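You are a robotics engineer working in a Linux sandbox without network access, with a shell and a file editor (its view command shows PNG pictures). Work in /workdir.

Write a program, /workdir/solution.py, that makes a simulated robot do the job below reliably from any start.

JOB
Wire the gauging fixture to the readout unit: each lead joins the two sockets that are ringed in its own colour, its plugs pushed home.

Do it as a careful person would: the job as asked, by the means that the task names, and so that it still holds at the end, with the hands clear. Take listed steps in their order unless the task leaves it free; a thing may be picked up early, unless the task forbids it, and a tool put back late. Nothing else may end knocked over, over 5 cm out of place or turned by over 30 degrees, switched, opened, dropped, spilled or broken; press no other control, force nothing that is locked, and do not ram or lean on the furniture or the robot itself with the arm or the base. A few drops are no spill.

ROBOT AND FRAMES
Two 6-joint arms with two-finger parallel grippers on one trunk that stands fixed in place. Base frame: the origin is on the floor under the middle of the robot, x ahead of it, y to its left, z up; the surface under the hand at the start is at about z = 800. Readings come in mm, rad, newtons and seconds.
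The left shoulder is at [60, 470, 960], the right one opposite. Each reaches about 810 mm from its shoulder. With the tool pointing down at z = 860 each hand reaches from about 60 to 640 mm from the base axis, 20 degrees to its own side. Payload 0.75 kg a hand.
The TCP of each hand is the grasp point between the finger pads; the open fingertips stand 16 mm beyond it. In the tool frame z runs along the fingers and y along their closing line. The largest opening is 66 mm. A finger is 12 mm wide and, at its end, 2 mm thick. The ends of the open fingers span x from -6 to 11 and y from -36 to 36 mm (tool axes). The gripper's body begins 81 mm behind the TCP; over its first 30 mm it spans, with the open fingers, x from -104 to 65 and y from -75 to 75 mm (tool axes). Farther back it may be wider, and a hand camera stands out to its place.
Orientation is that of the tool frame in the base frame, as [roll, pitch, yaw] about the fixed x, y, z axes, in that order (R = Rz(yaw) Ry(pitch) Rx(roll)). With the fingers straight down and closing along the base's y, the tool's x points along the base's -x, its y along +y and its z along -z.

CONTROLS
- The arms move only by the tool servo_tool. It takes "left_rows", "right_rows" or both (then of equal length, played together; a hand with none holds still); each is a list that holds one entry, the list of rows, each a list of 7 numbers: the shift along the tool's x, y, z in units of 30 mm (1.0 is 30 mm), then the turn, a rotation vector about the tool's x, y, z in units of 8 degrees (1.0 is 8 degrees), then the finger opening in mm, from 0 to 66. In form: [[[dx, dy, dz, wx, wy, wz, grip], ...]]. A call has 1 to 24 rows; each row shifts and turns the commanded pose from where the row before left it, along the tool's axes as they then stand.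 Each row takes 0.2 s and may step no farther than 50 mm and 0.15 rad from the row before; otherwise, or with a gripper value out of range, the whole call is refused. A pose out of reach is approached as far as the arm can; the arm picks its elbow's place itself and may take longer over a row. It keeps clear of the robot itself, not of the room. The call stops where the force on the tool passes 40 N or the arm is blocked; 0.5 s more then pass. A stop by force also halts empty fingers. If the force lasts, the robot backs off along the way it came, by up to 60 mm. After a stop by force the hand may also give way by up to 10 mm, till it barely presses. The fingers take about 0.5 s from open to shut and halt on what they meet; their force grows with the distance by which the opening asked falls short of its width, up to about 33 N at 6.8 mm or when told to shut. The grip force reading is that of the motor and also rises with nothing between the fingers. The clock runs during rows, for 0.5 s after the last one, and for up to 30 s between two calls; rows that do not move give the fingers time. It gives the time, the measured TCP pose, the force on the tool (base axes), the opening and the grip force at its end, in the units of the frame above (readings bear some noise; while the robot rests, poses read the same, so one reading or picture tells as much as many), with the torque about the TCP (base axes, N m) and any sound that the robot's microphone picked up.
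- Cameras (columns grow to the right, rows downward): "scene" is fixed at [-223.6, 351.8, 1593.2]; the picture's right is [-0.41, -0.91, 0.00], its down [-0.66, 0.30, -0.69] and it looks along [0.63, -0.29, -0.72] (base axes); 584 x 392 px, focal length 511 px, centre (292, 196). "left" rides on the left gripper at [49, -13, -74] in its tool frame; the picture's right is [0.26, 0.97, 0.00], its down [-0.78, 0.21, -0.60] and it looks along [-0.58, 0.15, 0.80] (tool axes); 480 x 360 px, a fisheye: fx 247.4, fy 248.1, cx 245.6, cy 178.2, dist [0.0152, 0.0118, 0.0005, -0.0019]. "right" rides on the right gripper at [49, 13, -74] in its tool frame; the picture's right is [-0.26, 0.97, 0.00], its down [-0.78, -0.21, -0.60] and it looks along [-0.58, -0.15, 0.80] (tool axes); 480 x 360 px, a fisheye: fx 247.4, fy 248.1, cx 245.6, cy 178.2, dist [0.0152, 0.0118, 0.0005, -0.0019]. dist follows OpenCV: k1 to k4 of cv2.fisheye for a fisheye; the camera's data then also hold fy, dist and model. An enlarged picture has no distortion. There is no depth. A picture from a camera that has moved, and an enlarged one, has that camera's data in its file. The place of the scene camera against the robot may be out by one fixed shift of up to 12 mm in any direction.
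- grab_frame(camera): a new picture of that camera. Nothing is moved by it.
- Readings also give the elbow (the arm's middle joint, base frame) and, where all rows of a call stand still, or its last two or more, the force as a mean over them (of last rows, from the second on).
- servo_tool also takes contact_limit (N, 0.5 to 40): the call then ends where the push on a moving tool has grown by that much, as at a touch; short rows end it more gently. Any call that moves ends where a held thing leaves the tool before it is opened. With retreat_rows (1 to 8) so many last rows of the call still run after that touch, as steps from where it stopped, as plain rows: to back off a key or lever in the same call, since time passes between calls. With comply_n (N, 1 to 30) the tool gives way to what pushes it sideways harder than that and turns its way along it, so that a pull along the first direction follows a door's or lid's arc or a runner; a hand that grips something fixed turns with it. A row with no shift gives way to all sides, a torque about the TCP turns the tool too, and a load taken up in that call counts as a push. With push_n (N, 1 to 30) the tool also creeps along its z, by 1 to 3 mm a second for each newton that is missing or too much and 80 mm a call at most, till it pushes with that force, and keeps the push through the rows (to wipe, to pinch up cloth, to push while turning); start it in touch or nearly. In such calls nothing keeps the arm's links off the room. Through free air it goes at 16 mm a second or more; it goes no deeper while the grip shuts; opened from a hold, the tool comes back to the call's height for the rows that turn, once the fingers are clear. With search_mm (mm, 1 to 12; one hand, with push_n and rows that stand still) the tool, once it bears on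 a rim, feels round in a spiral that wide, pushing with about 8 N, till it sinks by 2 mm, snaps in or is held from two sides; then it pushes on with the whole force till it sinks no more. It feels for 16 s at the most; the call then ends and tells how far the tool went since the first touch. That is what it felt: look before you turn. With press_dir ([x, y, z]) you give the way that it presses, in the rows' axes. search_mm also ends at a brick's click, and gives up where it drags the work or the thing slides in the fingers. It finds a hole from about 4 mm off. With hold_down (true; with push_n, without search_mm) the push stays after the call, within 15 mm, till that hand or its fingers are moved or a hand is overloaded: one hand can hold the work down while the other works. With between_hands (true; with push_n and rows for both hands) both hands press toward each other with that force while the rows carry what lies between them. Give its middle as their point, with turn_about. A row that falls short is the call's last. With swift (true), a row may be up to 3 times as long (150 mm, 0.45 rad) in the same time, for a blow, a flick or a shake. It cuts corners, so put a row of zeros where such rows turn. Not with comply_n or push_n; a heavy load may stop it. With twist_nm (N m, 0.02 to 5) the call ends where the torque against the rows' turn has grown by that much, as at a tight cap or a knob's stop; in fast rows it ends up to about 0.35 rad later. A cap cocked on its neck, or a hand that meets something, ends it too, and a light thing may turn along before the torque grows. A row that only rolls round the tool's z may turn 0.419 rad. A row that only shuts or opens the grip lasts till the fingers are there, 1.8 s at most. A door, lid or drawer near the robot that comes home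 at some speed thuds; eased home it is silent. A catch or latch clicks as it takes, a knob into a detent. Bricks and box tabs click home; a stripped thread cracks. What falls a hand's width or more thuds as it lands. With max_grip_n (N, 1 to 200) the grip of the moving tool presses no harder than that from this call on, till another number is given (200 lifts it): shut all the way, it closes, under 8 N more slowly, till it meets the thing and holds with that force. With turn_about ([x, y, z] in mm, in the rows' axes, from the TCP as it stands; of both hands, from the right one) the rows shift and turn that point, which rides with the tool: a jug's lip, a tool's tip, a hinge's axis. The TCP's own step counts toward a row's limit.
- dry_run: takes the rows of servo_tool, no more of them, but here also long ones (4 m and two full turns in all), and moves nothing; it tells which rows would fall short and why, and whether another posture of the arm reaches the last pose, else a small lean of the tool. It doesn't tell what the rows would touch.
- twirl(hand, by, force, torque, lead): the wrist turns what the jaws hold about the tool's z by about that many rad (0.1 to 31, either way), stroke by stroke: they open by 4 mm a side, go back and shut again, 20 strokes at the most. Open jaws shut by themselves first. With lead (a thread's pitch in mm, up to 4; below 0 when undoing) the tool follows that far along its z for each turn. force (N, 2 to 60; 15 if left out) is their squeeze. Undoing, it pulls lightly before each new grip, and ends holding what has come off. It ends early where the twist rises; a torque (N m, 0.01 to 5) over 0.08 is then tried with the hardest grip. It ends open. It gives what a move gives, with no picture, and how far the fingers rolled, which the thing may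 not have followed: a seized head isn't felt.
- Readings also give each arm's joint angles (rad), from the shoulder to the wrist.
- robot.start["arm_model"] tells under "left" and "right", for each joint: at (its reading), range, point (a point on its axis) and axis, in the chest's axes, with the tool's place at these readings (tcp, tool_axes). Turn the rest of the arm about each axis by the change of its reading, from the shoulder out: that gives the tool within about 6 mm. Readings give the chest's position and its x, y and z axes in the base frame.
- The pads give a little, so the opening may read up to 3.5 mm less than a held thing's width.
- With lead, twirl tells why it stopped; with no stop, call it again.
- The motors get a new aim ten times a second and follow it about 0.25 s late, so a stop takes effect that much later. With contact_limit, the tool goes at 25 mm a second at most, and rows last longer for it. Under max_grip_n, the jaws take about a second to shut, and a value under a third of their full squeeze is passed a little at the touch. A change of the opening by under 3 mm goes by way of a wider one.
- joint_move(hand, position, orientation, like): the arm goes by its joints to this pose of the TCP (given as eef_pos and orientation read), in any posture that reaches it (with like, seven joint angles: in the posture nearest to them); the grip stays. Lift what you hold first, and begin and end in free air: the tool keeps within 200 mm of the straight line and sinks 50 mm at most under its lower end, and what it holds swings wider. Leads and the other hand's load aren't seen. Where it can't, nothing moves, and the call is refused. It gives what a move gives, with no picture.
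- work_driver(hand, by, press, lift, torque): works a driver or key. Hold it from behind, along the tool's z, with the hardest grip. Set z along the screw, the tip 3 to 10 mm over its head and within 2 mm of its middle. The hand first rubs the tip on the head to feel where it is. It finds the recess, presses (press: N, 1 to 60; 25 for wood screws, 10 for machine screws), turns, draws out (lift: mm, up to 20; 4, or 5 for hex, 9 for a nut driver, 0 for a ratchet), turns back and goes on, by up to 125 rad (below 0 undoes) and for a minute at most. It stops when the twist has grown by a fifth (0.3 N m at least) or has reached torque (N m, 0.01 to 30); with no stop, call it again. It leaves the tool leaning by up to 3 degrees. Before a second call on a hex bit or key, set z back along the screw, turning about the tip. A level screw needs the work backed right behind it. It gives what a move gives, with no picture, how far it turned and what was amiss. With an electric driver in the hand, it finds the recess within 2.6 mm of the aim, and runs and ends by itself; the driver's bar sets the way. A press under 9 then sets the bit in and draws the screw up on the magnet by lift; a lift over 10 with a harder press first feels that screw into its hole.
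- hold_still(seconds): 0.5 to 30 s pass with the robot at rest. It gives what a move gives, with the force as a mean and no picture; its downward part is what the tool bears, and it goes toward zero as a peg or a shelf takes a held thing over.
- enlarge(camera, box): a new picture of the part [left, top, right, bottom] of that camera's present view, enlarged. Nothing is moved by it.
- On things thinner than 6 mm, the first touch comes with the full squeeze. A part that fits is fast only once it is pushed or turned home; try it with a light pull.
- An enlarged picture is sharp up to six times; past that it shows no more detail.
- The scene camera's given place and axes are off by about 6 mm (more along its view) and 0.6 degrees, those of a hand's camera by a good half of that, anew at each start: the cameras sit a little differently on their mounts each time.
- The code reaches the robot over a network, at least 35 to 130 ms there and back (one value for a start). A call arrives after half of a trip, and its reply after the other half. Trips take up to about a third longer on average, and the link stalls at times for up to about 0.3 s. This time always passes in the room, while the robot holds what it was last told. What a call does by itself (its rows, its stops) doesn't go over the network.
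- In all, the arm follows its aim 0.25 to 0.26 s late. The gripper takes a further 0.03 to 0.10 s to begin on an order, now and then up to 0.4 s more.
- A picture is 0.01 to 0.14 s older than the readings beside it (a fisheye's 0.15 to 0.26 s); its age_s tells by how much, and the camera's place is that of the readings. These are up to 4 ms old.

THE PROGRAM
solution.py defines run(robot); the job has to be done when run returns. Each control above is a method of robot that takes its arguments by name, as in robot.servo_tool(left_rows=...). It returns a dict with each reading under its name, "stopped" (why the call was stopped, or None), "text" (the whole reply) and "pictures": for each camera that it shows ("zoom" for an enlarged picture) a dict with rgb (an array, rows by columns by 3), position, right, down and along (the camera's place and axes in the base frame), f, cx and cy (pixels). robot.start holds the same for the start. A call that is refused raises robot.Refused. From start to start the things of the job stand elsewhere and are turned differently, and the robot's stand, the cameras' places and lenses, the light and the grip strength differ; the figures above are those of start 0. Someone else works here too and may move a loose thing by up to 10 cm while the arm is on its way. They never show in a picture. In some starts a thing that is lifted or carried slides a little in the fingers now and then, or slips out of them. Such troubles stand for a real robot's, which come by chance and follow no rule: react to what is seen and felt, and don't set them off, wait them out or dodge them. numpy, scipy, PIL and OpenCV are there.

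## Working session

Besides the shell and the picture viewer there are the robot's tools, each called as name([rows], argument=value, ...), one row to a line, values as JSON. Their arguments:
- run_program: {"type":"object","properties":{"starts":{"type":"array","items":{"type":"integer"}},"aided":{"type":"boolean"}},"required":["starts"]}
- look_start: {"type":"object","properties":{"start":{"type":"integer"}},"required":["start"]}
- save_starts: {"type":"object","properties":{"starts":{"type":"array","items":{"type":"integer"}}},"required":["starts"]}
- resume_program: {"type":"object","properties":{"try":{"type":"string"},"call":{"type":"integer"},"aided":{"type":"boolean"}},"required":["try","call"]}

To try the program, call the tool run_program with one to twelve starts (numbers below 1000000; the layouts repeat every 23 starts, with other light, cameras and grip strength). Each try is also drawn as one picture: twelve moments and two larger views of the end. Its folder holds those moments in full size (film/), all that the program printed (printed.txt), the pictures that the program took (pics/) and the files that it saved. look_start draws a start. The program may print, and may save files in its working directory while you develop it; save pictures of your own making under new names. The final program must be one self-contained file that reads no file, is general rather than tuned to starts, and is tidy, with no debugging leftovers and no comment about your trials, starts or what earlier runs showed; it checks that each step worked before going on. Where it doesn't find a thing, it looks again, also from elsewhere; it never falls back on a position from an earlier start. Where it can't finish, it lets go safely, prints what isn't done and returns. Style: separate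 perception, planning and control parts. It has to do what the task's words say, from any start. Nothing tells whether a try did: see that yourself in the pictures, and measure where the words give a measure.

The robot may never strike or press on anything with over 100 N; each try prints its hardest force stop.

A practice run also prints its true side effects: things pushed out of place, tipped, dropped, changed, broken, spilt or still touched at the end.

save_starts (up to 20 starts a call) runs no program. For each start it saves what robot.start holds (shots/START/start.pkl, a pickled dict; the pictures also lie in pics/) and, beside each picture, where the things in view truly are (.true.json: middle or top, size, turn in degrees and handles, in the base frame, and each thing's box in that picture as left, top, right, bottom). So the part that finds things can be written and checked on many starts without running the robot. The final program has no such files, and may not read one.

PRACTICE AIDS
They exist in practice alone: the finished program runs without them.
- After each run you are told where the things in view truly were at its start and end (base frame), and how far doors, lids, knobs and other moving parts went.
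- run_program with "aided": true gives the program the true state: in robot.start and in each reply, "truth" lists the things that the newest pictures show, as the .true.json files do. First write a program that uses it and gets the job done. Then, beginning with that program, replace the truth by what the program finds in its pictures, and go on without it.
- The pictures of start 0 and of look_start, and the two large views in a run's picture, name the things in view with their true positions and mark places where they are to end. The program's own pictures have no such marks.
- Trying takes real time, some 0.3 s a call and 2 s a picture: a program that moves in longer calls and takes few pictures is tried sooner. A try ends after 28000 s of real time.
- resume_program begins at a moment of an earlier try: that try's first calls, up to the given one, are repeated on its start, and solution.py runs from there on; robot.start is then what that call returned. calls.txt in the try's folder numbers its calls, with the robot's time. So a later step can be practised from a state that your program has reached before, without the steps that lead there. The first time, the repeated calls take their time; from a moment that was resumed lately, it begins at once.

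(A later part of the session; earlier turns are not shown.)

```bash
cd /workdir && cat src/10_geometry.py src/20_picture.py | head -400
```

```text
"""Wires the gauging fixture to the readout unit with the four coloured leads.

The hand cameras find the ringed sockets, and the same sightings calibrate the arms. Then each
plug is found, picked up with its pin in view of the camera, measured in the fingers, lined up
with the socket of its colour, pushed home and checked.

Parts: geometry, perception, calibration, planning, control and the job. Units: mm, rad, N.
"""
import functools
import itertools
from dataclasses import dataclass

import cv2
import numpy as np
from scipy.optimize import linear_sum_assignment
from scipy.spatial.transform import Rotation

# ======================================================================================
# Geometry
# ======================================================================================

HANDS = ("left", "right")
COLOURS = ("red", "yellow", "green", "blue")
UP = np.array([0.0, 0.0, 1.0])
TABLE_Z = 800.0

# A plug along its axis, measured from the face that meets the socket; the pin points to plus.
PLUG_RADIUS = 6.5
PIN_LENGTH = 9.0
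COLLAR_END, BAND_END, BARREL_END, BOOT_END = -1.8, -8.8, -26.0, -36.0
GRIP_AT, BOOT_MIDDLE = -16.0, -31.0
LEAD_LENGTH, CABLE_RADIUS = 500.0, 2.0

# Cross sections of a finger in the tool frame: z, the span in x, the span in y from its pad.
FINGER = ((15.7, (-2.5, 7.5), (0, 1.7)), (-20, (-15.2, 14.7), (3.5, 17.7)),
          (-35, (-20, 22), (5, 23)), (-46, (-25, 29), (7, 26)), (-66, (-26, 29), (7, 26)))

FINGERTIP = np.array([2.5, 0.0, 15.7])

# The rest of the hand as boxes in the tool frame: rail, camera, its bracket, motor and wrist.
HAND_BOXES = (((-18, -76, -105), (30, 76, -78)), ((45, -32, -100), (68, 32, -72)),
              ((-112, -22, -140), (-62, 22, -100)), ((-40, -40, -240), (40, 40, -105)))
CAMERA_PLACE, VIEW_ANGLE = np.array([49.0, 0.0, -74.0]), np.radians(13)

RING_RADIUS, SOCKET_PITCH = 14.0, 40.0
SOCKET_HEIGHT = {"fixture": 67.0, "readout": 29.5}

# Each device as boxes about the middle of its sockets; the large ones stand for what is behind and beside it.
DEVICE_BOXES = {
    "fixture": (((-17, -82, -67), (31, 82, 0)), ((-33, -92, -67), (48, 92, -59)),
                ((110, -130, -67), (400, 300, 90)), ((-300, 330, -67), (400, 900, 20))),
    "readout": (((0, -88, -30), (70, 88, 37.5)), ((110, -400, -30), (400, 140, 50)),
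                ((-300, -900, -30), (400, -360, 60)))}


def other_of(pair, one):
    return next(other for other in pair if other != one)


def unit(v):
    v = np.asarray(v, float)
    return v / (np.linalg.norm(v, axis=-1, keepdims=True) + 1e-12)


def norm(v):
    return np.linalg.norm(v, axis=-1)


def rot(vector):
    return cv2.Rodrigues(np.asarray(vector, float))[0]


def rotvec(matrix):
    return Rotation.from_matrix(matrix).as_rotvec()


def frame(rotation, position):
    pose = np.eye(4)
    pose[:3, :3], pose[:3, 3] = rotation, position
    return pose


def inverse(pose):
    return frame(pose[:3, :3].T, -pose[:3, :3].T @ pose[:3, 3])


def apply(pose, points):
    return np.asarray(points, float) @ pose[:3, :3].T + pose[:3, 3]


def shifted(pose, shift):
    return frame(pose[:3, :3], pose[:3, 3] + shift)


def level(heading):
    """The horizontal unit vector(s) of a heading."""
    heading = np.asarray(heading, float)
    return np.stack([np.cos(heading), np.sin(heading), 0 * heading], -1)


def angle_between(a, b):
    return float(np.arccos(np.clip(unit(a) @ unit(b), -1, 1)))


def wrap(angle):
    return (angle + np.pi) % (2 * np.pi) - np.pi


def grid(*axes):
    """All combinations of the given values, one to a row."""
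    return np.stack(np.meshgrid(*axes, indexing="ij"), -1).reshape(-1, len(axes))


def finger_corners(width, side):
    """The four corners of each cross section of one finger, from its tip backward."""
    corners = np.array([grid(xs, ys, [z]) for z, xs, ys in FINGER])
    return (corners + [0, width / 2, 0]) * [1, side, 1]


@functools.lru_cache
def hand_points(opening):
    """Points all over the hand, in the tool frame."""
    fingers = [finger_corners(opening, side) for side in (-1, 1)]
    parts = [np.linspace(corners[:-1], corners[1:], 4).reshape(-1, 3) for corners in fingers]
    parts.append(grid([-20, 0, 20], [0], np.arange(-70, -20, 10)))   # the gap behind the pads
    for low, high in HAND_BOXES:
        parts.append(grid(*[np.linspace(a, b, int((b - a) / 22) + 2) for a, b in zip(low, high)]))
    return np.concatenate(parts)


class Chain:
    """Kinematics of one arm, in terms of its six moving joints."""

    JOINTS = [0, 1, 3, 4, 5, 6]
    WEIGHT = np.array([1, 1, 1, 200, 200, 200.0])

    def __init__(self, start, hand):
        model = start["arm_model"][hand]
        chest = frame(np.array(start["chest axes"]).T, start["chest position"])
        self.home = np.array(model["at"])[self.JOINTS]
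        self.range = np.array(model["range"])[self.JOINTS].T
        self.points = apply(chest, np.array(model["point"])[self.JOINTS])
        self.axes = unit(np.array(model["axis"])[self.JOINTS] @ chest[:3, :3].T)
        tool_axes = Rotation.from_matrix(np.array(model["tool_axes"]).T).as_matrix()
        self.tool = chest @ frame(tool_axes, model["tcp"])
        self.shoulder = self.points[1]

    def links(self, q):
        """The tool's pose, the joints' axes and a point on each."""
        turn, shift, axes, points = np.eye(3), np.zeros(3), [], []
        for axis, point, angle in zip(self.axes, self.points, q - self.home):
            axes.append(turn @ axis)
            points.append(turn @ point + shift)
            turn = turn @ rot(axis * angle)
            shift = points[-1] - turn @ point
        return frame(turn, shift) @ self.tool, np.array(axes), np.array(points)

    def pose(self, q):
        return self.links(q)[0]

    def jacobian(self, q):
        pose, axes, points = self.links(q)
        return pose, np.vstack([np.cross(axes, pose[:3, 3] - points).T, axes.T])

    def solve(self, goal, q):
        """Joint angles near q that give the goal pose, and how far they miss it."""
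        q, miss = np.array(q, float), np.inf
        for _ in range(40):
            pose, jacobian = self.jacobian(q)
            turn = rotvec(goal[:3, :3] @ pose[:3, :3].T)
            error = np.r_[goal[:3, 3] - pose[:3, 3], turn] * self.WEIGHT
            miss = norm(error)
            if miss < 0.005:
                break
            jacobian = jacobian * self.WEIGHT[:, None]
            damping = min(miss, 30.0) * 5 * np.eye(6)
            step = np.linalg.solve(jacobian.T @ jacobian + damping, jacobian.T @ error)
            q += step * min(1.0, 0.5 / np.abs(step).max())
        return q, miss

    def posture(self, goal):
        """The joint angles for a pose with the elbow up and the wrist bent forward, if any."""
        wrist = apply(goal @ inverse(self.tool), self.points[4]) - self.shoulder
        arm = norm(self.points[2] - self.shoulder) + norm(self.points[4] - self.points[2])
        if norm(wrist) > arm:
            return None
        q = np.array([np.arctan2(wrist[1], wrist[0]) * self.axes[0, 2], 0.2, 1.5, 0.0, 1.2, 0.0])
        q, miss = self.solve(goal, q)
        if wrap(q[4]) < 0:
            q = q * [1, 1, 1, 1, -1, 1] + [0, 0, 0, np.pi, 0, np.pi]
        return wrap(q) if miss < 0.1 else None


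@dataclass
class Device:
    """The fixture (sockets on top) or the readout (sockets in front): a row of four sockets."""

    kind: str
    middle: np.ndarray
    yaw: float
    colours: tuple = ()

    @property
    def row(self):
        return level(self.yaw + np.pi / 2)

    @property
    def inward(self):
        """The way that a plug goes in."""
        return -UP if self.kind == "fixture" else level(self.yaw)

    @property
    def sockets(self):
        return self.middle + np.outer((np.arange(4) - 1.5) * SOCKET_PITCH, self.row)

    def socket(self, colour):
        return self.sockets[self.colours.index(colour)]


@dataclass
class Plug:
    """A plug by the middle of its front face and the way that its pin points."""

    colour: str
    face: np.ndarray
    axis: np.ndarray
    score: float = 0.0

    def at(self, along):
        return self.face + np.multiply.outer(along, self.axis)

    def moved(self, pose):
        return Plug(self.colour, apply(pose, self.face), pose[:3, :3] @ self.axis, self.score)


# ======================================================================================
# Perception
# ======================================================================================

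HUES = {"red": 3.0, "yellow": 50.0, "green": 132.0, "blue": 215.0}
TINTS = {"red": (1, -0.1), "yellow": (0.1, -1), "green": (-0.8, -0.6), "blue": (-0.75, 0.66)}


def stated_pose(shot):
    """The camera's pose as the robot states it."""
    axes = np.array([shot["right"], shot["down"], shot["along"]]).T
    return frame(Rotation.from_matrix(axes).as_matrix(), shot["position"])


class Picture:
    """One picture with its lens and the best known pose of its camera."""

    def __init__(self, shot, pose, hand=None, joints=None):
        self.image = cv2.GaussianBlur(np.asarray(shot["rgb"], np.float32), (0, 0), 0.7)
        self.size = np.array(self.image.shape[1::-1])
        self.focal = np.array([shot["f"], shot.get("fy", shot["f"])], float)
        self.centre = np.array([shot["cx"], shot["cy"]], float) - 0.5
        self.dist = np.array(shot["dist"]) if shot.get("model") == "fisheye" else None
        self.shot, self.pose, self.hand, self.joints = shot, pose, hand, joints
        self.clear = np.ones(self.image.shape[:2], np.float32)
        self.brightness = self.image.max(-1)

    def paint(self):
        """How much of each colour the pixels show; in strong light, yellow burns out to white."""
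        red, green, blue = np.moveaxis(self.image, -1, 0)
        warm = np.minimum(red, green)
        glare = 1.5 * np.maximum(warm + 40 - max(np.percentile(warm, 99.8), 200), 0)
        return {"red": red - green, "yellow": warm - blue + glare,
                "green": green - (red + blue) / 2, "blue": blue - (red + green) / 2}

    def shades(self):
        """For each pixel: red over green, blue over green, the log of its light, and `clear`."""
        red, green, blue = np.moveaxis(self.image / (self.brightness[..., None] + 40), -1, 0)
        return np.dstack([red - green, blue - green, np.log(self.brightness + 20), self.clear])

    @property
    def eye(self):
        return self.pose[:3, 3]

    def _bend(self, angle):
        return np.polyval(np.r_[self.dist[::-1], 1.0], angle * angle)

    def project(self, points):
        """Pixels of points; those behind the camera land far outside of the picture."""
        local = (points - self.eye) @ self.pose[:3, :3]
        if self.dist is None:
            flat = local[..., :2] / np.maximum(local[..., 2:], 1e-3)
        else:
            radius = np.hypot(local[..., 0], local[..., 1]) + 1e-9
            angle = np.arctan2(radius, local[..., 2])
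            stretch = np.where(angle < 1.15, angle * self._bend(angle), 50.0)
            flat = local[..., :2] * (stretch / radius)[..., None]
        return self.centre + self.focal * flat

    def rays(self, pixels):
        """Unit vectors through pixels, in the camera's axes."""
        flat = (pixels - self.centre) / self.focal
        if self.dist is not None:
            radius = norm(flat)[..., None] + 1e-12
            angle = radius
            for _ in range(8):
                angle = radius / self._bend(angle)
            flat = flat * np.tan(np.minimum(angle, 1.5)) / radius
        return unit(np.concatenate([flat, np.ones_like(flat[..., :1])], -1))

    def inside(self, pixels, margin=0):
        return np.all((pixels >= margin) & (pixels <= self.size - 1 - margin), -1)

    def hide_fingers(self, tool, width):
        """Marks the pixels that the fingers cover as not clear."""
        for side in (-1, 1):
            corners = apply(tool, finger_corners(width, side))
            for near, far in zip(corners, corners[1:]):
                pixels = np.clip(self.project(np.linspace(near, far, 4)), -3000, 3000)
                cv2.fillConvexPoly(self.clear, cv2.convexHull(pixels.reshape(-1, 2).astype(int)), 0)

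    def box_around(self, point, radius):
        """The square part of the picture that shows a point with its surroundings."""
        half = int(np.clip(self.focal[0] * radius / norm(point - self.eye), 30, 170))
        middle = np.clip(self.project(point), half, self.size - half).astype(int)
        return [int(value) for value in np.r_[middle - half, middle + half]]

    def read(self, pixels, image=None):
        """The picture's values (or those of an image made from it) at pixels; 0 outside."""
        image = self.image if image is None else image
        flat = np.clip(pixels, -9, 9999).reshape(-1, 2).astype(np.float32)
        padded = np.pad(flat, ((0, -len(flat) % 1024), (0, 0))).reshape(-1, 1024, 2)
        values = cv2.remap(image, padded, None, cv2.INTER_LINEAR)
        return values.reshape(-1, *image.shape[2:])[:len(flat)].reshape(
            pixels.shape[:-1] + image.shape[2:])

    def sample(self, points, image=None):
        return self.read(self.project(points), image)

    def top_view(self, height):
        """A map of a level plane with cells of 1.5 mm: places, shades and how well they show."""
        xs, ys = (self.eye[k] + np.arange(-330, 330, 1.5) for k in (0, 1))
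        places = grid(xs, ys, [height]).reshape(len(xs), len(ys), 3)
        shades = self.sample(places, self.shades)
        return places, shades, shades[..., 3] * (norm(places - self.eye) < 1.8 * (self.eye[2] - height))


def hue_and_saturation(rgb):
    hsv = cv2.cvtColor(np.asarray(rgb, np.float32).reshape(-1, 1, 3), cv2.COLOR_RGB2HSV)
    hsv = hsv.reshape(np.shape(rgb))
    return hsv[..., 0], hsv[..., 1]


def hue_gap(hue, colour):
    return np.abs((hue - HUES[colour] + 180) % 360 - 180)


def name_tint(tint):
    """The lead's colour that a tint stands for; yellow is the one that burns out to white."""
    return "yellow" if norm(tint) < 0.11 else max(COLOURS, key=lambda colour: tint @ TINTS[colour])


def peaks(score, least, window):
    """Indices of the local maxima of a map, the highest first."""
    score = score.astype(np.float32)
    top = (score >= cv2.dilate(score, np.ones((window, window)))) & (score > least)
    return np.argwhere(top)[np.argsort(-score[top])]


def peak_offset(values, index):
    """The sub-sample place of the maximum at `index` in each row of values."""
    rows, index = np.arange(len(values)), np.clip(index, 1, values.shape[1] - 2)
    before, at, after = (values[rows, index + k] for k in (-1, 0, 1))
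    return index + np.clip(0.5 * (after - before) / np.maximum(2 * at - before - after, 1e-6), -1, 1)
```

```bash
cd /workdir && cp solution.py dev/v7/solution.py && md5sum solution.py
```

```text
535ed8f9a93dfc628424e362eaacd66c  solution.py
```

run_program(starts=[1014,1015,1016,1017,1018,1019,1020,1021,1022,1023,1024,1025])

```text
start 1014: the program ran to its end; ended at 487 s after 245 calls; force stops 0; side effects: none; picture: runs/044_start1014/film.png
truly, at the start (base frame, mm): green lead middle [257.0, 59.0, 802.0]; green plug middle [257.0, 308.0, 806.0], turned -1.0 degrees; green plug middle [250.0, -189.0, 806.0], turned 179.0 degrees; red lead middle [293.0, 4.0, 803.0]; red plug middle [292.0, 248.0, 806.0], turned 0.0 degrees; red plug middle [288.0, -240.0, 806.0], turned 180.0 degrees; blue lead middle [313.0, 100.0, 803.0]; blue plug middle [306.0, 349.0, 806.0], turned 1.0 degrees; blue plug middle [313.0, -149.0, 806.0], turned -179.0 degrees; yellow lead middle [362.0, 110.0, 803.0]; yellow plug middle [357.0, 354.0, 806.0], turned 0.0 degrees; yellow plug middle [359.0, -133.0, 806.0], turned -180.0 degrees; dial arm middle [588.0, 266.0, 925.0], turned to -0.0 degrees (shut 0.0, open 100.0); drill bush middle [334.0, -290.0, 815.0], turned -90.0 degrees; dial plunger middle [575.0, 270.0, 874.0], slid to -0.0 (shut 0.0, open 8.0); drill bush middle [370.0, -290.0, 815.0], turned -90.0 degrees
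truly, at the end (base frame, mm): green lead middle [350.0, 28.0, 866.0]; green plug middle [428.0, 185.0, 881.0], turned -55.0 degrees; green plug middle [378.0, -125.0, 830.0], turned -95.0 degrees; red lead middle [355.0, 88.0, 869.0]; red plug middle [428.0, 265.0, 881.0], turned 173.0 degrees; red plug middle [378.0, -84.0, 830.0], turned -90.0 degrees; blue lead middle [381.0, 68.0, 847.0]; blue plug middle [428.0, 145.0, 881.0], turned -9.0 degrees; blue plug middle [378.0, -45.0, 830.0], turned -84.0 degrees; yellow lead middle [377.0, 107.0, 859.0]; yellow plug middle [428.0, 225.0, 881.0], turned -30.0 degrees; yellow plug middle [378.0, -5.0, 830.0], turned -145.0 degrees; shaft blank middle [274.0, -530.0, 819.0], turned 90.0 degrees; bush plate middle [338.0, -530.0, 806.0], turned -89.0 degrees; drill bush middle [334.0, -326.0, 815.0], turned -90.0 degrees; drill bush middle [370.0, -326.0, 815.0], turned -90.0 degrees
truly, parts that move: dial arm turns from 0 (shut) to 100 (open) degrees: -0 at the start, -0 to -0 on the way, -0 at the end; dial plunger slides from 0 (shut) to 8 (open) mm: -0 at the start, -0 to -0 on the way, -0 at the end; dial needle turns from 0 (shut) to 576 (open) degrees: -0.1 at the start, -0.1 to -0.1 on the way, -0.1 at the end
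All four leads are connected.

start 1015: the program ran to its end; ended at 474 s after 242 calls; force stops 0; side effects: none; picture: runs/044_start1015/film.png
truly, at the start (base frame, mm): green lead middle [266.0, 20.0, 802.0]; green plug middle [263.0, 269.0, 806.0], turned 0.0 degrees; green plug middle [263.0, -229.0, 806.0], turned 180.0 degrees; red lead middle [295.0, 20.0, 803.0]; red plug middle [292.0, 264.0, 806.0], turned 0.0 degrees; red plug middle [292.0, -224.0, 806.0], turned 180.0 degrees; blue lead middle [325.0, 20.0, 803.0]; blue plug middle [321.0, 269.0, 806.0], turned 0.0 degrees; blue plug middle [321.0, -229.0, 806.0], turned 180.0 degrees; yellow lead middle [371.0, 60.0, 803.0]; yellow plug middle [378.0, 304.0, 806.0], turned -2.0 degrees; yellow plug middle [357.0, -183.0, 806.0], turned 177.0 degrees; drill bush middle [334.0, -340.0, 815.0], turned -90.0 degrees; drill bush middle [370.0, -340.0, 815.0], turned -90.0 degrees; dial arm middle [588.0, 216.0, 925.0], turned to -0.0 degrees (shut 0.0, open 100.0); drill bush middle [406.0, -340.0, 815.0], turned -90.0 degrees
truly, at the end (base frame, mm): green lead middle [364.0, -18.0, 861.0]; green plug middle [428.0, 135.0, 881.0], turned 6.0 degrees; green plug middle [378.0, -175.0, 830.0], turned -94.0 degrees; red lead middle [355.0, 39.0, 862.0]; red plug middle [428.0, 215.0, 881.0], turned -69.0 degrees; red plug middle [378.0, -135.0, 830.0], turned -94.0 degrees; blue lead middle [387.0, 11.0, 848.0]; blue plug middle [428.0, 95.0, 881.0], turned 14.0 degrees; blue plug middle [378.0, -95.0, 830.0], turned -91.0 degrees; yellow lead middle [373.0, 53.0, 852.0]; yellow plug middle [428.0, 175.0, 881.0], turned -67.0 degrees; yellow plug middle [378.0,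 -55.0, 830.0], turned 99.0 degrees; shaft blank middle [274.0, -580.0, 819.0], turned 90.0 degrees; drill bush middle [334.0, -376.0, 815.0], turned -90.0 degrees; bush plate middle [338.0, -580.0, 806.0], turned -89.0 degrees; drill bush middle [370.0, -376.0, 815.0], turned -90.0 degrees
truly, parts that move: dial arm turns from 0 (shut) to 100 (open) degrees: -0 at the start, -0 to -0 on the way, -0 at the end; dial needle turns from 0 (shut) to 576 (open) degrees: -0.1 at the start, -0.1 to -0.1 on the way, -0.1 at the end; dial plunger slides from 0 (shut) to 8 (open) mm: -0 at the start, -0 to -0 on the way, -0 at the end; right bench drawer slides from 0 (shut) to 340 (open) mm: 0 at the start, 0 to 0 on the way, 0 at the end
All four leads are connected.

start 1016: the program ran to its end; ended at 663 s after 314 calls; force stops 0; side effects: none; picture: runs/044_start1016/film.png
truly, at the start (base frame, mm): green lead middle [363.0, 123.0, 802.0]; green plug middle [362.0, 372.0, 806.0], turned -1.0 degrees; green plug middle [356.0, -125.0, 806.0], turned 179.0 degrees; red lead middle [399.0, 226.0, 797.0]; red plug middle [474.0, 444.0, 807.0], turned -8.0 degrees; red plug middle [300.0, 89.0, 701.0], turned 137.0 degrees; blue lead middle [409.0, 97.0, 802.0]; blue plug middle [408.0, 342.0, 806.0], turned -6.0 degrees; blue plug middle [419.0, -147.0, 806.0], turned 177.0 degrees; yellow lead middle [403.0, 37.0, 805.0]; yellow plug middle [383.0, 269.0, 807.0], turned 15.0 degrees; yellow plug middle [364.0, -202.0, 806.0], turned 170.0 degrees; drill bush middle [434.0, -240.0, 815.0], turned -90.0 degrees; drill bush middle [470.0, -240.0, 815.0], turned -90.0 degrees; thumb nut middle [373.0, -280.0, 807.0], turned -90.0 degrees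; drill bush middle [434.0, -276.0, 815.0], turned -90.0 degrees
truly, at the end (base frame, mm): green lead middle [460.0, 86.0, 852.0]; green plug middle [528.0, 235.0, 881.0], turned 17.0 degrees; green plug middle [478.0, -75.0, 830.0], turned -91.0 degrees; red lead middle [462.0, 144.0, 844.0]; red plug middle [528.0, 315.0, 881.0], turned 10.0 degrees; red plug middle [478.0, -35.0, 829.0], turned -88.0 degrees; blue lead middle [464.0, 117.0, 840.0]; blue plug middle [528.0, 195.0, 881.0], turned -9.0 degrees; blue plug middle [478.0, 5.0, 830.0], turned -95.0 degrees; yellow lead middle [482.0, 135.0, 851.0]; yellow plug middle [529.0, 275.0, 881.0], turned -79.0 degrees; yellow plug middle [478.0, 45.0, 829.0], turned -94.0 degrees; shaft blank middle [374.0, -480.0, 819.0], turned 90.0 degrees; bush plate middle [438.0, -480.0, 806.0], turned -88.0 degrees; vee block middle [432.0, -685.0, 815.0], turned -12.0 degrees; thumb nut middle [373.0, -280.0, 807.0], turned -90.0 degrees
truly, parts that move: dial arm turns from 0 (shut) to 100 (open) degrees: -0 at the start, -0 to -0 on the way, -0 at the end; dial needle turns from 0 (shut) to 576 (open) degrees: -0.1 at the start, -0.1 to -0.1 on the way, -0.1 at the end; dial plunger slides from 0 (shut) to 8 (open) mm: -0 at the start, -0 to -0 on the way, -0 at the end; right bench drawer slides from 0 (shut) to 340 (open) mm: 0 at the start, 0 to 0 on the way, 0 at the end
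All four leads are connected.

start 1017: the program ran to its end; ended at 477 s after 240 calls; force stops 0; side effects: none; picture: runs/044_start1017/film.png
truly, at the start (base frame, mm): green lead middle [260.0, 21.0, 802.0]; green plug middle [255.0, 270.0, 806.0], turned 0.0 degrees; green plug middle [258.0, -227.0, 806.0], turned -180.0 degrees; red lead middle [295.0, 20.0, 803.0]; red plug middle [292.0, 264.0, 806.0], turned 0.0 degrees; red plug middle [292.0, -224.0, 806.0], turned 180.0 degrees; blue lead middle [325.0, 20.0, 803.0]; blue plug middle [321.0, 269.0, 806.0], turned 0.0 degrees; blue plug middle [321.0, -229.0, 806.0], turned 180.0 degrees; yellow lead middle [362.0, 54.0, 803.0]; yellow plug middle [357.0, 298.0, 806.0], turned 0.0 degrees; yellow plug middle [360.0, -189.0, 806.0], turned -180.0 degrees; drill bush middle [334.0, -340.0, 815.0], turned -90.0 degrees; drill bush middle [370.0, -340.0, 815.0], turned -90.0 degrees; dial arm middle [588.0, 216.0, 925.0], turned to -0.0 degrees (shut 0.0, open 100.0); drill bush middle [406.0, -340.0, 815.0], turned -90.0 degrees
truly, at the end (base frame, mm): green lead middle [357.0, -11.0, 861.0]; green plug middle [428.0, 135.0, 881.0], turned -48.0 degrees; green plug middle [378.0, -175.0, 830.0], turned -93.0 degrees; red lead middle [361.0, 39.0, 867.0]; red plug middle [428.0, 215.0, 881.0], turned -31.0 degrees; red plug middle [378.0, -135.0, 830.0], turned -90.0 degrees; blue lead middle [365.0, -10.0, 851.0]; blue plug middle [428.0, 95.0, 881.0], turned -72.0 degrees; blue plug middle [378.0, -95.0, 830.0], turned -91.0 degrees; yellow lead middle [383.0, 55.0, 869.0]; yellow plug middle [428.0, 175.0, 881.0], turned 0.0 degrees; yellow plug middle [378.0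, -55.0, 830.0], turned 91.0 degrees; shaft blank middle [274.0, -580.0, 819.0], turned 90.0 degrees; bush plate middle [338.0, -580.0, 806.0], turned -89.0 degrees; drill bush middle [334.0, -376.0, 815.0], turned -90.0 degrees; drill bush middle [370.0, -376.0, 815.0], turned -90.0 degrees
truly, parts that move: dial arm turns from 0 (shut) to 100 (open) degrees: -0 at the start, -0 to -0 on the way, -0 at the end; dial plunger slides from 0 (shut) to 8 (open) mm: -0 at the start, -0 to -0 on the way, -0 at the end; dial needle turns from 0 (shut) to 576 (open) degrees: -0.1 at the start, -0.1 to -0.1 on the way, -0.1 at the end
All four leads are connected.

start 1018: the program ran to its end; ended at 501 s after 255 calls; force stops 0; side effects: none; picture: runs/044_start1018/film.png
truly, at the start (base frame, mm): green lead middle [275.0, -59.0, 802.0]; green plug middle [260.0, 189.0, 806.0], turned 3.0 degrees; green plug middle [286.0, -307.0, 806.0], turned -176.0 degrees; red lead middle [300.0, 20.0, 803.0]; red plug middle [292.0, 263.0, 806.0], turned 0.0 degrees; red plug middle [311.0, -224.0, 806.0], turned -178.0 degrees; blue lead middle [325.0, 20.0, 803.0]; blue plug middle [323.0, 269.0, 806.0], turned 180.0 degrees; blue plug middle [325.0, -229.0, 806.0], turned 1.0 degrees; yellow lead middle [366.0, 11.0, 803.0]; yellow plug middle [365.0, 255.0, 806.0], turned -1.0 degrees; yellow plug middle [359.0, -233.0, 806.0], turned 179.0 degrees; dial arm middle [588.0, 216.0, 925.0], turned to -0.0 degrees (shut 0.0, open 100.0); drill bush middle [334.0, -340.0, 815.0], turned -90.0 degrees; drill bush middle [370.0, -340.0, 815.0], turned -90.0 degrees; dial plunger middle [575.0, 220.0, 874.0], slid to -0.0 (shut 0.0, open 8.0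)
truly, at the end (base frame, mm): green lead middle [341.0, -29.0, 857.0]; green plug middle [428.0, 135.0, 881.0], turned 10.0 degrees; green plug middle [378.0, -175.0, 830.0], turned -88.0 degrees; red lead middle [363.0, 43.0, 837.0]; red plug middle [428.0, 215.0, 881.0], turned -78.0 degrees; red plug middle [378.0, -135.0, 830.0], turned -91.0 degrees; blue lead middle [378.0, -24.0, 850.0]; blue plug middle [428.0, 95.0, 881.0], turned 26.0 degrees; blue plug middle [378.0, -95.0, 830.0], turned -89.0 degrees; yellow lead middle [382.0, 53.0, 849.0]; yellow plug middle [428.0, 175.0, 881.0], turned 14.0 degrees; yellow plug middle [378.0, -55.0, 830.0], turned 89.0 degrees; shaft blank middle [274.0, -580.0, 819.0], turned 90.0 degrees; bush plate middle [338.0, -580.0, 806.0], turned -89.0 degrees; drill bush middle [334.0, -376.0, 815.0], turned -90.0 degrees; drill bush middle [370.0, -376.0, 815.0], turned -90.0 degrees
truly, parts that move: dial arm turns from 0 (shut) to 100 (open) degrees: -0 at the start, -0 to -0 on the way, -0 at the end; dial plunger slides from 0 (shut) to 8 (open) mm: -0 at the start, -0 to -0 on the way, -0 at the end; dial needle turns from 0 (shut) to 576 (open) degrees: -0.1 at the start, -0.1 to -0.1 on the way, -0.1 at the end
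All four leads are connected.

start 1019: the program ran to its end; ended at 504 s after 247 calls; force stops 0; side effects: none; picture: runs/044_start1019/film.png
truly, at the start (base frame, mm): green lead middle [281.0, 102.0, 803.0]; green plug middle [297.0, 350.0, 806.0], turned -6.0 degrees; green plug middle [260.0, -146.0, 806.0], turned 174.0 degrees; red lead middle [286.0, 19.0, 803.0]; red plug middle [259.0, 259.0, 806.0], turned 15.0 degrees; red plug middle [282.0, -225.0, 806.0], turned 179.0 degrees; blue lead middle [325.0, 20.0, 803.0]; blue plug middle [321.0, 269.0, 806.0], turned 0.0 degrees; blue plug middle [321.0, -229.0, 806.0], turned 180.0 degrees; yellow lead middle [362.0, 29.0, 803.0]; yellow plug middle [360.0, 273.0, 806.0], turned 0.0 degrees; yellow plug middle [357.0, -214.0, 806.0], turned 180.0 degrees; drill bush middle [334.0, -340.0, 815.0], turned -90.0 degrees; drill bush middle [370.0, -340.0, 815.0], turned -90.0 degrees; drill bush middle [406.0, -340.0, 815.0], turned -90.0 degrees; drill bush middle [334.0, -376.0, 815.0], turned -90.0 degrees
truly, at the end (base frame, mm): green lead middle [340.0, -17.0, 864.0]; green plug middle [428.0, 135.0, 881.0], turned -64.0 degrees; green plug middle [378.0, -175.0, 830.0], turned -90.0 degrees; red lead middle [358.0, 39.0, 874.0]; red plug middle [428.0, 214.0, 881.0], turned -54.0 degrees; red plug middle [378.0, -135.0, 830.0], turned -89.0 degrees; blue lead middle [351.0, -5.0, 849.0]; blue plug middle [428.0, 95.0, 881.0], turned -80.0 degrees; blue plug middle [378.0, -95.0, 830.0], turned -89.0 degrees; yellow lead middle [387.0, 48.0, 871.0]; yellow plug middle [428.0, 175.0, 881.0], turned -27.0 degrees; yellow plug middle [378.0, -55.0, 830.0], turned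 71.0 degrees; shaft blank middle [274.0, -580.0, 819.0], turned 90.0 degrees; bush plate middle [338.0, -580.0, 806.0], turned -89.0 degrees; drill bush middle [334.0, -376.0, 815.0], turned -90.0 degrees; drill bush middle [370.0, -376.0, 815.0], turned -90.0 degrees
truly, parts that move: dial arm turns from 0 (shut) to 100 (open) degrees: -0 at the start, -0 to -0 on the way, -0 at the end; dial needle turns from 0 (shut) to 576 (open) degrees: -0.1 at the start, -0.1 to -0.1 on the way, -0.1 at the end; dial plunger slides from 0 (shut) to 8 (open) mm: -0 at the start, -0 to -0 on the way, -0 at the end; right bench drawer slides from 0 (shut) to 340 (open) mm: 0 at the start, 0 to 0 on the way, 0 at the end
All four leads are connected.

start 1020: the program ran to its end; ended at 538 s after 272 calls; force stops 0; side effects: none; picture: runs/044_start1020/film.png
truly, at the start (base frame, mm): green lead middle [253.0, -5.0, 802.0]; green plug middle [245.0, 244.0, 806.0], turned 1.0 degrees; green plug middle [254.0, -254.0, 806.0], turned -179.0 degrees; red lead middle [342.0, 29.0, 803.0]; red plug middle [284.0, 266.0, 806.0], turned 8.0 degrees; red plug middle [394.0, -207.0, 806.0], turned -175.0 degrees; blue lead middle [322.0, 70.0, 803.0]; blue plug middle [321.0, 319.0, 806.0], turned 0.0 degrees; blue plug middle [321.0, -179.0, 806.0], turned 180.0 degrees; yellow lead middle [354.0, 70.0, 803.0]; yellow plug middle [350.0, 314.0, 806.0], turned 0.0 degrees; yellow plug middle [350.0, -173.0, 806.0], turned -180.0 degrees; dial arm middle [588.0, 266.0, 925.0], turned to -0.0 degrees (shut 0.0, open 100.0); dial plunger middle [575.0, 270.0, 874.0], slid to -0.0 (shut 0.0, open 8.0); drill bush middle [334.0, -290.0, 815.0], turned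 -90.0 degrees; drill bush middle [370.0, -290.0, 815.0], turned -90.0 degrees
truly, at the end (base frame, mm): green lead middle [369.0, 35.0, 856.0]; green plug middle [428.0, 185.0, 881.0], turned -51.0 degrees; green plug middle [378.0, -125.0, 830.0], turned -96.0 degrees; red lead middle [376.0, 84.0, 868.0]; red plug middle [428.0, 265.0, 881.0], turned 32.0 degrees; red plug middle [378.0, -85.0, 830.0], turned -90.0 degrees; blue lead middle [412.0, 51.0, 869.0]; blue plug middle [428.0, 145.0, 881.0], turned -3.0 degrees; blue plug middle [378.0, -45.0, 830.0], turned -98.0 degrees; yellow lead middle [371.0, 101.0, 846.0]; yellow plug middle [428.0, 225.0, 881.0], turned -74.0 degrees; yellow plug middle [378.0, -5.0, 830.0], turned -89.0 degrees; shaft blank middle [274.0, -530.0, 819.0], turned 90.0 degrees; bush plate middle [338.0, -530.0, 806.0], turned -89.0 degrees; drill bush middle [334.0, -326.0, 815.0], turned -90.0 degrees; drill bush middle [370.0, -326.0, 815.0], turned -90.0 degrees
truly, parts that move: dial arm turns from 0 (shut) to 100 (open) degrees: -0 at the start, -0 to -0 on the way, -0 at the end; dial plunger slides from 0 (shut) to 8 (open) mm: -0 at the start, -0 to -0 on the way, -0 at the end; dial needle turns from 0 (shut) to 576 (open) degrees: -0.1 at the start, -0.1 to -0.1 on the way, -0.1 at the end; right bench drawer slides from 0 (shut) to 340 (open) mm: 0 at the start, 0 to 0 on the way, 0 at the end
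All four leads are connected.

start 1021: the program ran to its end; ended at 534 s after 276 calls; force stops 0; side effects: none; picture: runs/044_start1021/film.png
truly, at the start (base frame, mm): green lead middle [266.0, 20.0, 802.0]; green plug middle [263.0, 269.0, 806.0], turned 0.0 degrees; green plug middle [263.0, -229.0, 806.0], turned 180.0 degrees; red lead middle [295.0, 20.0, 803.0]; red plug middle [292.0, 264.0, 806.0], turned 0.0 degrees; red plug middle [292.0, -224.0, 806.0], turned 180.0 degrees; blue lead middle [331.0, 84.0, 803.0]; blue plug middle [337.0, 333.0, 806.0], turned -2.0 degrees; blue plug middle [318.0, -164.0, 806.0], turned 178.0 degrees; yellow lead middle [362.0, -17.0, 803.0]; yellow plug middle [368.0, 227.0, 806.0], turned -6.0 degrees; yellow plug middle [366.0, -260.0, 806.0], turned -178.0 degrees; drill bush middle [334.0, -340.0, 815.0], turned -90.0 degrees; drill bush middle [370.0, -340.0, 815.0], turned -90.0 degrees; dial arm middle [588.0, 216.0, 925.0], turned to -0.0 degrees (shut 0.0, open 100.0); drill bush middle [406.0, -340.0, 815.0], turned -90.0 degrees
truly, at the end (base frame, mm): green lead middle [345.0, -20.0, 860.0]; green plug middle [428.0, 134.0, 881.0], turned -56.0 degrees; green plug middle [378.0, -175.0, 830.0], turned -91.0 degrees; red lead middle [359.0, 41.0, 862.0]; red plug middle [428.0, 215.0, 881.0], turned -69.0 degrees; red plug middle [378.0, -135.0, 830.0], turned -91.0 degrees; blue lead middle [362.0, 4.0, 860.0]; blue plug middle [428.0, 95.0, 881.0], turned 24.0 degrees; blue plug middle [378.0, -95.0, 830.0], turned -97.0 degrees; yellow lead middle [383.0, 41.0, 875.0]; yellow plug middle [428.0, 174.0, 881.0], turned -161.0 degrees; yellow plug middle [378.0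, -55.0, 831.0], turned -80.0 degrees; shaft blank middle [274.0, -580.0, 819.0], turned 90.0 degrees; bush plate middle [338.0, -580.0, 806.0], turned -88.0 degrees; drill bush middle [334.0, -376.0, 815.0], turned -90.0 degrees; drill bush middle [370.0, -376.0, 815.0], turned -90.0 degrees
truly, parts that move: dial arm turns from 0 (shut) to 100 (open) degrees: -0 at the start, -0 to -0 on the way, -0 at the end; dial needle turns from 0 (shut) to 576 (open) degrees: -0.1 at the start, -0.1 to -0.1 on the way, -0.1 at the end; dial plunger slides from 0 (shut) to 8 (open) mm: -0 at the start, -0 to -0 on the way, -0 at the end; right bench drawer slides from 0 (shut) to 340 (open) mm: 0 at the start, 0 to 0 on the way, 0 at the end
yellow at the fixture: the fingers did not get beside the plug
yellow at the fixture: the fingers did not get beside the plug
All four leads are connected.

start 1022: the program ran to its end; ended at 501 s after 251 calls; force stops 0; side effects: none; picture: runs/044_start1022/film.png
truly, at the start (base frame, mm): green lead middle [310.0, 10.0, 802.0]; green plug middle [312.0, 259.0, 806.0], turned -1.0 degrees; green plug middle [301.0, -238.0, 806.0], turned 179.0 degrees; red lead middle [323.0, -91.0, 803.0]; red plug middle [337.0, 153.0, 806.0], turned -4.0 degrees; red plug middle [302.0, -334.0, 806.0], turned 176.0 degrees; blue lead middle [364.0, -27.0, 803.0]; blue plug middle [366.0, 222.0, 806.0], turned -1.0 degrees; blue plug middle [355.0, -275.0, 806.0], turned 179.0 degrees; yellow lead middle [399.0, -29.0, 803.0]; yellow plug middle [401.0, 215.0, 806.0], turned -1.0 degrees; yellow plug middle [389.0, -272.0, 806.0], turned 178.0 degrees; drill bush middle [384.0, -390.0, 815.0], turned -90.0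 degrees; drill bush middle [420.0, -390.0, 815.0], turned -90.0 degrees; drill bush middle [384.0, -426.0, 815.0], turned -90.0 degrees; drill bush middle [456.0, -390.0, 815.0], turned -90.0 degrees
truly, at the end (base frame, mm): green lead middle [388.0, -66.0, 862.0]; green plug middle [478.0, 85.0, 881.0], turned -63.0 degrees; green plug middle [428.0, -225.0, 830.0], turned -95.0 degrees; red lead middle [417.0, -16.0, 881.0]; red plug middle [478.0, 165.0, 881.0], turned 175.0 degrees; red plug middle [428.0, -185.0, 830.0], turned -91.0 degrees; blue lead middle [451.0, -56.0, 891.0]; blue plug middle [478.0, 45.0, 881.0], turned -67.0 degrees; blue plug middle [428.0, -145.0, 830.0], turned -87.0 degrees; yellow lead middle [418.0, -1.0, 855.0]; yellow plug middle [478.0, 125.0, 881.0], turned -108.0 degrees; yellow plug middle [428.0, -105.0, 830.0], turned -92.0 degrees; drill bush middle [384.0, -426.0, 815.0], turned -90.0 degrees; thumb nut middle [323.0, -430.0, 807.0], turned -90.0 degrees; drill bush middle [420.0, -426.0, 815.0], turned -90.0 degrees; drill bush middle [384.0, -390.0, 815.0], turned -90.0 degrees
truly, parts that move: dial needle turns from 0 (shut) to 576 (open) degrees: -0.1 at the start, -0.1 to -0.1 on the way, -0.1 at the end; dial plunger slides from 0 (shut) to 8 (open) mm: -0 at the start, -0 to -0 on the way, -0 at the end; dial arm turns from 0 (shut) to 100 (open) degrees: -0 at the start, -0 to -0 on the way, -0 at the end; right bench drawer slides from 0 (shut) to 340 (open) mm: 0 at the start, 0 to 0 on the way, 0 at the end
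All four leads are connected.

start 1023: the program ran to its end; ended at 518 s after 261 calls; force stops 0; side effects: none; picture: runs/044_start1023/film.png
truly, at the start (base frame, mm): green lead middle [251.0, 60.0, 802.0]; green plug middle [251.0, 309.0, 806.0], turned -1.0 degrees; green plug middle [244.0, -188.0, 806.0], turned 179.0 degrees; red lead middle [295.0, 70.0, 803.0]; red plug middle [292.0, 314.0, 806.0], turned 0.0 degrees; red plug middle [292.0, -174.0, 806.0], turned 180.0 degrees; blue lead middle [325.0, 70.0, 803.0]; blue plug middle [321.0, 319.0, 806.0], turned 0.0 degrees; blue plug middle [321.0, -179.0, 806.0], turned 180.0 degrees; yellow lead middle [360.0, 82.0, 803.0]; yellow plug middle [360.0, 326.0, 806.0], turned -1.0 degrees; yellow plug middle [352.0, -161.0, 806.0], turned 179.0 degrees; drill bush middle [334.0, -290.0, 815.0], turned -90.0 degrees; drill bush middle [370.0, -290.0, 815.0], turned -90.0 degrees; drill bush middle [406.0, -290.0, 815.0], turned -90.0 degrees; drill bush middle [334.0, -326.0, 815.0], turned -90.0 degrees
truly, at the end (base frame, mm): green lead middle [345.0, 32.0, 858.0]; green plug middle [428.0, 185.0, 881.0], turned -65.0 degrees; green plug middle [378.0, -125.0, 830.0], turned -91.0 degrees; red lead middle [365.0, 91.0, 863.0]; red plug middle [428.0, 265.0, 881.0], turned -30.0 degrees; red plug middle [378.0, -85.0, 830.0], turned -89.0 degrees; blue lead middle [370.0, 47.0, 874.0]; blue plug middle [427.0, 145.0, 882.0], turned -58.0 degrees; blue plug middle [378.0, -45.0, 830.0], turned -84.0 degrees; yellow lead middle [390.0, 98.0, 873.0]; yellow plug middle [428.0, 226.0, 881.0], turned -38.0 degrees; yellow plug middle [378.0, -5.0, 830.0], turned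 -78.0 degrees; shaft blank middle [274.0, -530.0, 819.0], turned 90.0 degrees; bush plate middle [338.0, -530.0, 806.0], turned -88.0 degrees; drill bush middle [334.0, -326.0, 815.0], turned -90.0 degrees; drill bush middle [370.0, -326.0, 815.0], turned -90.0 degrees
truly, parts that move: dial arm turns from 0 (shut) to 100 (open) degrees: -0 at the start, -0 to -0 on the way, -0 at the end; dial needle turns from 0 (shut) to 576 (open) degrees: -0.1 at the start, -0.1 to -0.1 on the way, -0.1 at the end; dial plunger slides from 0 (shut) to 8 (open) mm: -0 at the start, -0 to -0 on the way, -0 at the end
All four leads are connected.

start 1024: the program ran to its end; ended at 490 s after 246 calls; force stops 0; side effects: none; picture: runs/044_start1024/film.png
truly, at the start (base frame, mm): green lead middle [304.0, -31.0, 802.0]; green plug middle [295.0, 218.0, 806.0], turned 1.0 degrees; green plug middle [305.0, -279.0, 806.0], turned -179.0 degrees; red lead middle [342.0, -18.0, 803.0]; red plug middle [335.0, 226.0, 806.0], turned 1.0 degrees; red plug middle [341.0, -261.0, 806.0], turned -179.0 degrees; blue lead middle [362.0, -128.0, 803.0]; blue plug middle [376.0, 121.0, 806.0], turned -4.0 degrees; blue plug middle [340.0, -375.0, 806.0], turned 176.0 degrees; yellow lead middle [395.0, -48.0, 803.0]; yellow plug middle [406.0, 196.0, 806.0], turned -4.0 degrees; yellow plug middle [376.0, -290.0, 806.0], turned 176.0 degrees; drill bush middle [384.0, -390.0, 815.0], turned -90.0 degrees; drill bush middle [420.0, -390.0, 815.0], turned -90.0 degrees; drill bush middle [456.0, -390.0, 815.0], turned -90.0 degrees; drill bush middle [384.0, -426.0, 815.0], turned -90.0 degrees
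truly, at the end (base frame, mm): green lead middle [393.0, -68.0, 856.0]; green plug middle [478.0, 85.0, 881.0], turned -69.0 degrees; green plug middle [428.0, -225.0, 830.0], turned -96.0 degrees; red lead middle [418.0, -9.0, 862.0]; red plug middle [478.0, 165.0, 881.0], turned -38.0 degrees; red plug middle [428.0, -185.0, 830.0], turned -90.0 degrees; blue lead middle [412.0, -83.0, 852.0]; blue plug middle [478.0, 44.0, 881.0], turned 123.0 degrees; blue plug middle [428.0, -145.0, 830.0], turned -90.0 degrees; yellow lead middle [417.0, -6.0, 861.0]; yellow plug middle [478.0, 124.0, 881.0], turned -130.0 degrees; yellow plug middle [428.0, -105.0, 830.0], turned -87.0 degrees; drill bush middle [384.0, -426.0, 815.0], turned -90.0 degrees; thumb nut middle [323.0, -430.0, 807.0], turned -90.0 degrees; drill bush middle [420.0, -426.0, 815.0], turned -90.0 degrees; drill bush middle [384.0, -390.0, 815.0], turned -90.0 degrees
truly, parts that move: dial needle turns from 0 (shut) to 576 (open) degrees: -0.1 at the start, -0.1 to -0.1 on the way, -0.1 at the end; dial plunger slides from 0 (shut) to 8 (open) mm: -0 at the start, -0 to -0 on the way, -0 at the end; dial arm turns from 0 (shut) to 100 (open) degrees: -0 at the start, -0 to -0 on the way, -0 at the end
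All four leads are connected.

start 1025: the program ran to its end; ended at 511 s after 254 calls; force stops 0; side effects: none; picture: runs/044_start1025/film.png
truly, at the start (base frame, mm): green lead middle [264.0, 79.0, 802.0]; green plug middle [260.0, 328.0, 806.0], turned 0.0 degrees; green plug middle [259.0, -169.0, 806.0], turned 180.0 degrees; red lead middle [335.0, 150.0, 804.0]; red plug middle [371.0, 390.0, 806.0], turned -4.0 degrees; red plug middle [286.0, -87.0, 806.0], turned 171.0 degrees; blue lead middle [312.0, 73.0, 803.0]; blue plug middle [299.0, 322.0, 806.0], turned 2.0 degrees; blue plug middle [318.0, -176.0, 806.0], turned -178.0 degrees; yellow lead middle [356.0, 72.0, 802.0]; yellow plug middle [333.0, 314.0, 806.0], turned 10.0 degrees; yellow plug middle [357.0, -172.0, 806.0], turned -179.0 degrees; drill bush middle [334.0, -290.0, 815.0], turned -90.0 degrees; drill bush middle [370.0, -290.0, 815.0], turned -90.0 degrees; drill bush middle [406.0, -290.0, 815.0], turned -90.0 degrees; drill bush middle [334.0, -326.0, 815.0], turned -90.0 degrees
truly, at the end (base frame, mm): green lead middle [357.0, 33.0, 860.0]; green plug middle [429.0, 185.0, 881.0], turned 8.0 degrees; green plug middle [378.0, -125.0, 830.0], turned -99.0 degrees; red lead middle [367.0, 99.0, 836.0]; red plug middle [428.0, 265.0, 881.0], turned -30.0 degrees; red plug middle [378.0, -85.0, 830.0], turned -92.0 degrees; blue lead middle [365.0, 49.0, 852.0]; blue plug middle [428.0, 145.0, 881.0], turned 33.0 degrees; blue plug middle [378.0, -45.0, 830.0], turned -97.0 degrees; yellow lead middle [386.0, 107.0, 846.0]; yellow plug middle [428.0, 225.0, 881.0], turned -3.0 degrees; yellow plug middle [378.0, -5.0, 830.0], turned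 -93.0 degrees; shaft blank middle [274.0, -530.0, 819.0], turned 90.0 degrees; bush plate middle [338.0, -530.0, 806.0], turned -89.0 degrees; drill bush middle [334.0, -326.0, 815.0], turned -90.0 degrees; drill bush middle [370.0, -326.0, 815.0], turned -90.0 degrees
truly, parts that move: dial arm turns from 0 (shut) to 100 (open) degrees: -0 at the start, -0 to -0 on the way, -0 at the end; dial needle turns from 0 (shut) to 576 (open) degrees: -0.1 at the start, -0.1 to -0.1 on the way, -0.1 at the end; dial plunger slides from 0 (shut) to 8 (open) mm: -0 at the start, -0 to -0 on the way, -0 at the end
All four leads are connected.
```

```bash
cd /workdir && cp solution.py dev/fallback.py && cat runs/044_start1021/printed.txt; ls runs/044_start1021 runs/044_start1021/pics | tail -60; sed -n 205,280p runs/044_start1021/calls.txt | cut -c1-200
```

```text
yellow at the fixture: the fingers did not get beside the plug
yellow at the fixture: the fingers did not get beside the plug
All four leads are connected.
093_zoom.json
093_zoom.png
101_zoom.json
101_zoom.png
113_right.json
113_right.png
116_zoom.json
116_zoom.png
125_zoom.json
125_zoom.png
138_right.json
138_right.png
140_zoom.json
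140_zoom.png
149_zoom.json
149_zoom.png
165_zoom.json
165_zoom.png
171_zoom.json
171_zoom.png
191_left.json
191_left.png
194_left.json
194_left.png
196_left.json
196_left.png
198_left.json
198_left.png
200_zoom.json
200_zoom.png
208_zoom.json
208_zoom.png
220_left.json
220_left.png
222_zoom.json
222_zoom.png
230_zoom.json
230_zoom.png
244_left.json
244_left.png
247_zoom.json
247_zoom.png
254_left.json
254_left.png
256_zoom.json
256_zoom.png
263_left.json
263_left.png
266_zoom.json
266_zoom.png
274_zoom.json
274_zoom.png
287_zoom.json
287_zoom.png
296_zoom.json
296_zoom.png
312_zoom.json
312_zoom.png
315_zoom.json
315_zoom.png
205 403.5 s servo_tool
206 404.9 s servo_tool
207 406.1 s servo_tool
208 411.7 s servo_tool
209 411.7 s grab_frame
210 416.1 s servo_tool
211 416.2 s enlarge
212 418.3 s servo_tool
213 419.2 s servo_tool
214 420.2 s servo_tool
215 421.2 s servo_tool
216 422.4 s servo_tool
217 424.4 s servo_tool
218 424.5 s grab_frame
219 428.9 s servo_tool
220 429.0 s enlarge
221 431.3 s servo_tool
222 432.2 s servo_tool
223 433.2 s servo_tool
224 434.2 s servo_tool
225 435.4 s servo_tool
226 437.4 s servo_tool
227 437.5 s grab_frame
228 441.8 s servo_tool
229 441.9 s enlarge
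230 443.8 s servo_tool
231 444.8 s servo_tool
232 445.8 s servo_tool
233 447.2 s servo_tool
234 448.6 s servo_tool
235 454.2 s servo_tool
236 455.6 s servo_tool
237 455.7 s enlarge
238 457.1 s servo_tool
239 458.7 s servo_tool
240 459.9 s servo_tool
241 463.3 s servo_tool
242 464.7 s servo_tool
243 466.1 s servo_tool
244 467.3 s servo_tool
245 468.6 s servo_tool
246 469.8 s servo_tool
247 476.0 s servo_tool
248 478.3 s servo_tool
249 478.4 s enlarge
250 480.4 s servo_tool
251 481.4 s servo_tool
252 482.4 s servo_tool
253 483.7 s servo_tool
254 485.1 s servo_tool
255 490.8 s servo_tool
256 492.4 s servo_tool
257 492.4 s enlarge
258 493.7 s servo_tool
259 494.7 s servo_tool
260 495.6 s servo_tool
261 497.0 s servo_tool
262 498.2 s servo_tool
263 501.4 s servo_tool
264 505.0 s servo_tool
265 506.2 s servo_tool
266 507.6 s servo_tool
267 508.6 s servo_tool
268 509.9 s servo_tool
269 511.1 s servo_tool
270 517.1 s servo_tool
271 520.5 s servo_tool
272 520.6 s enlarge
273 525.2 s servo_tool
274 529.7 s servo_tool
275 529.7 s enlarge
276 534.4 s servo_tool
```

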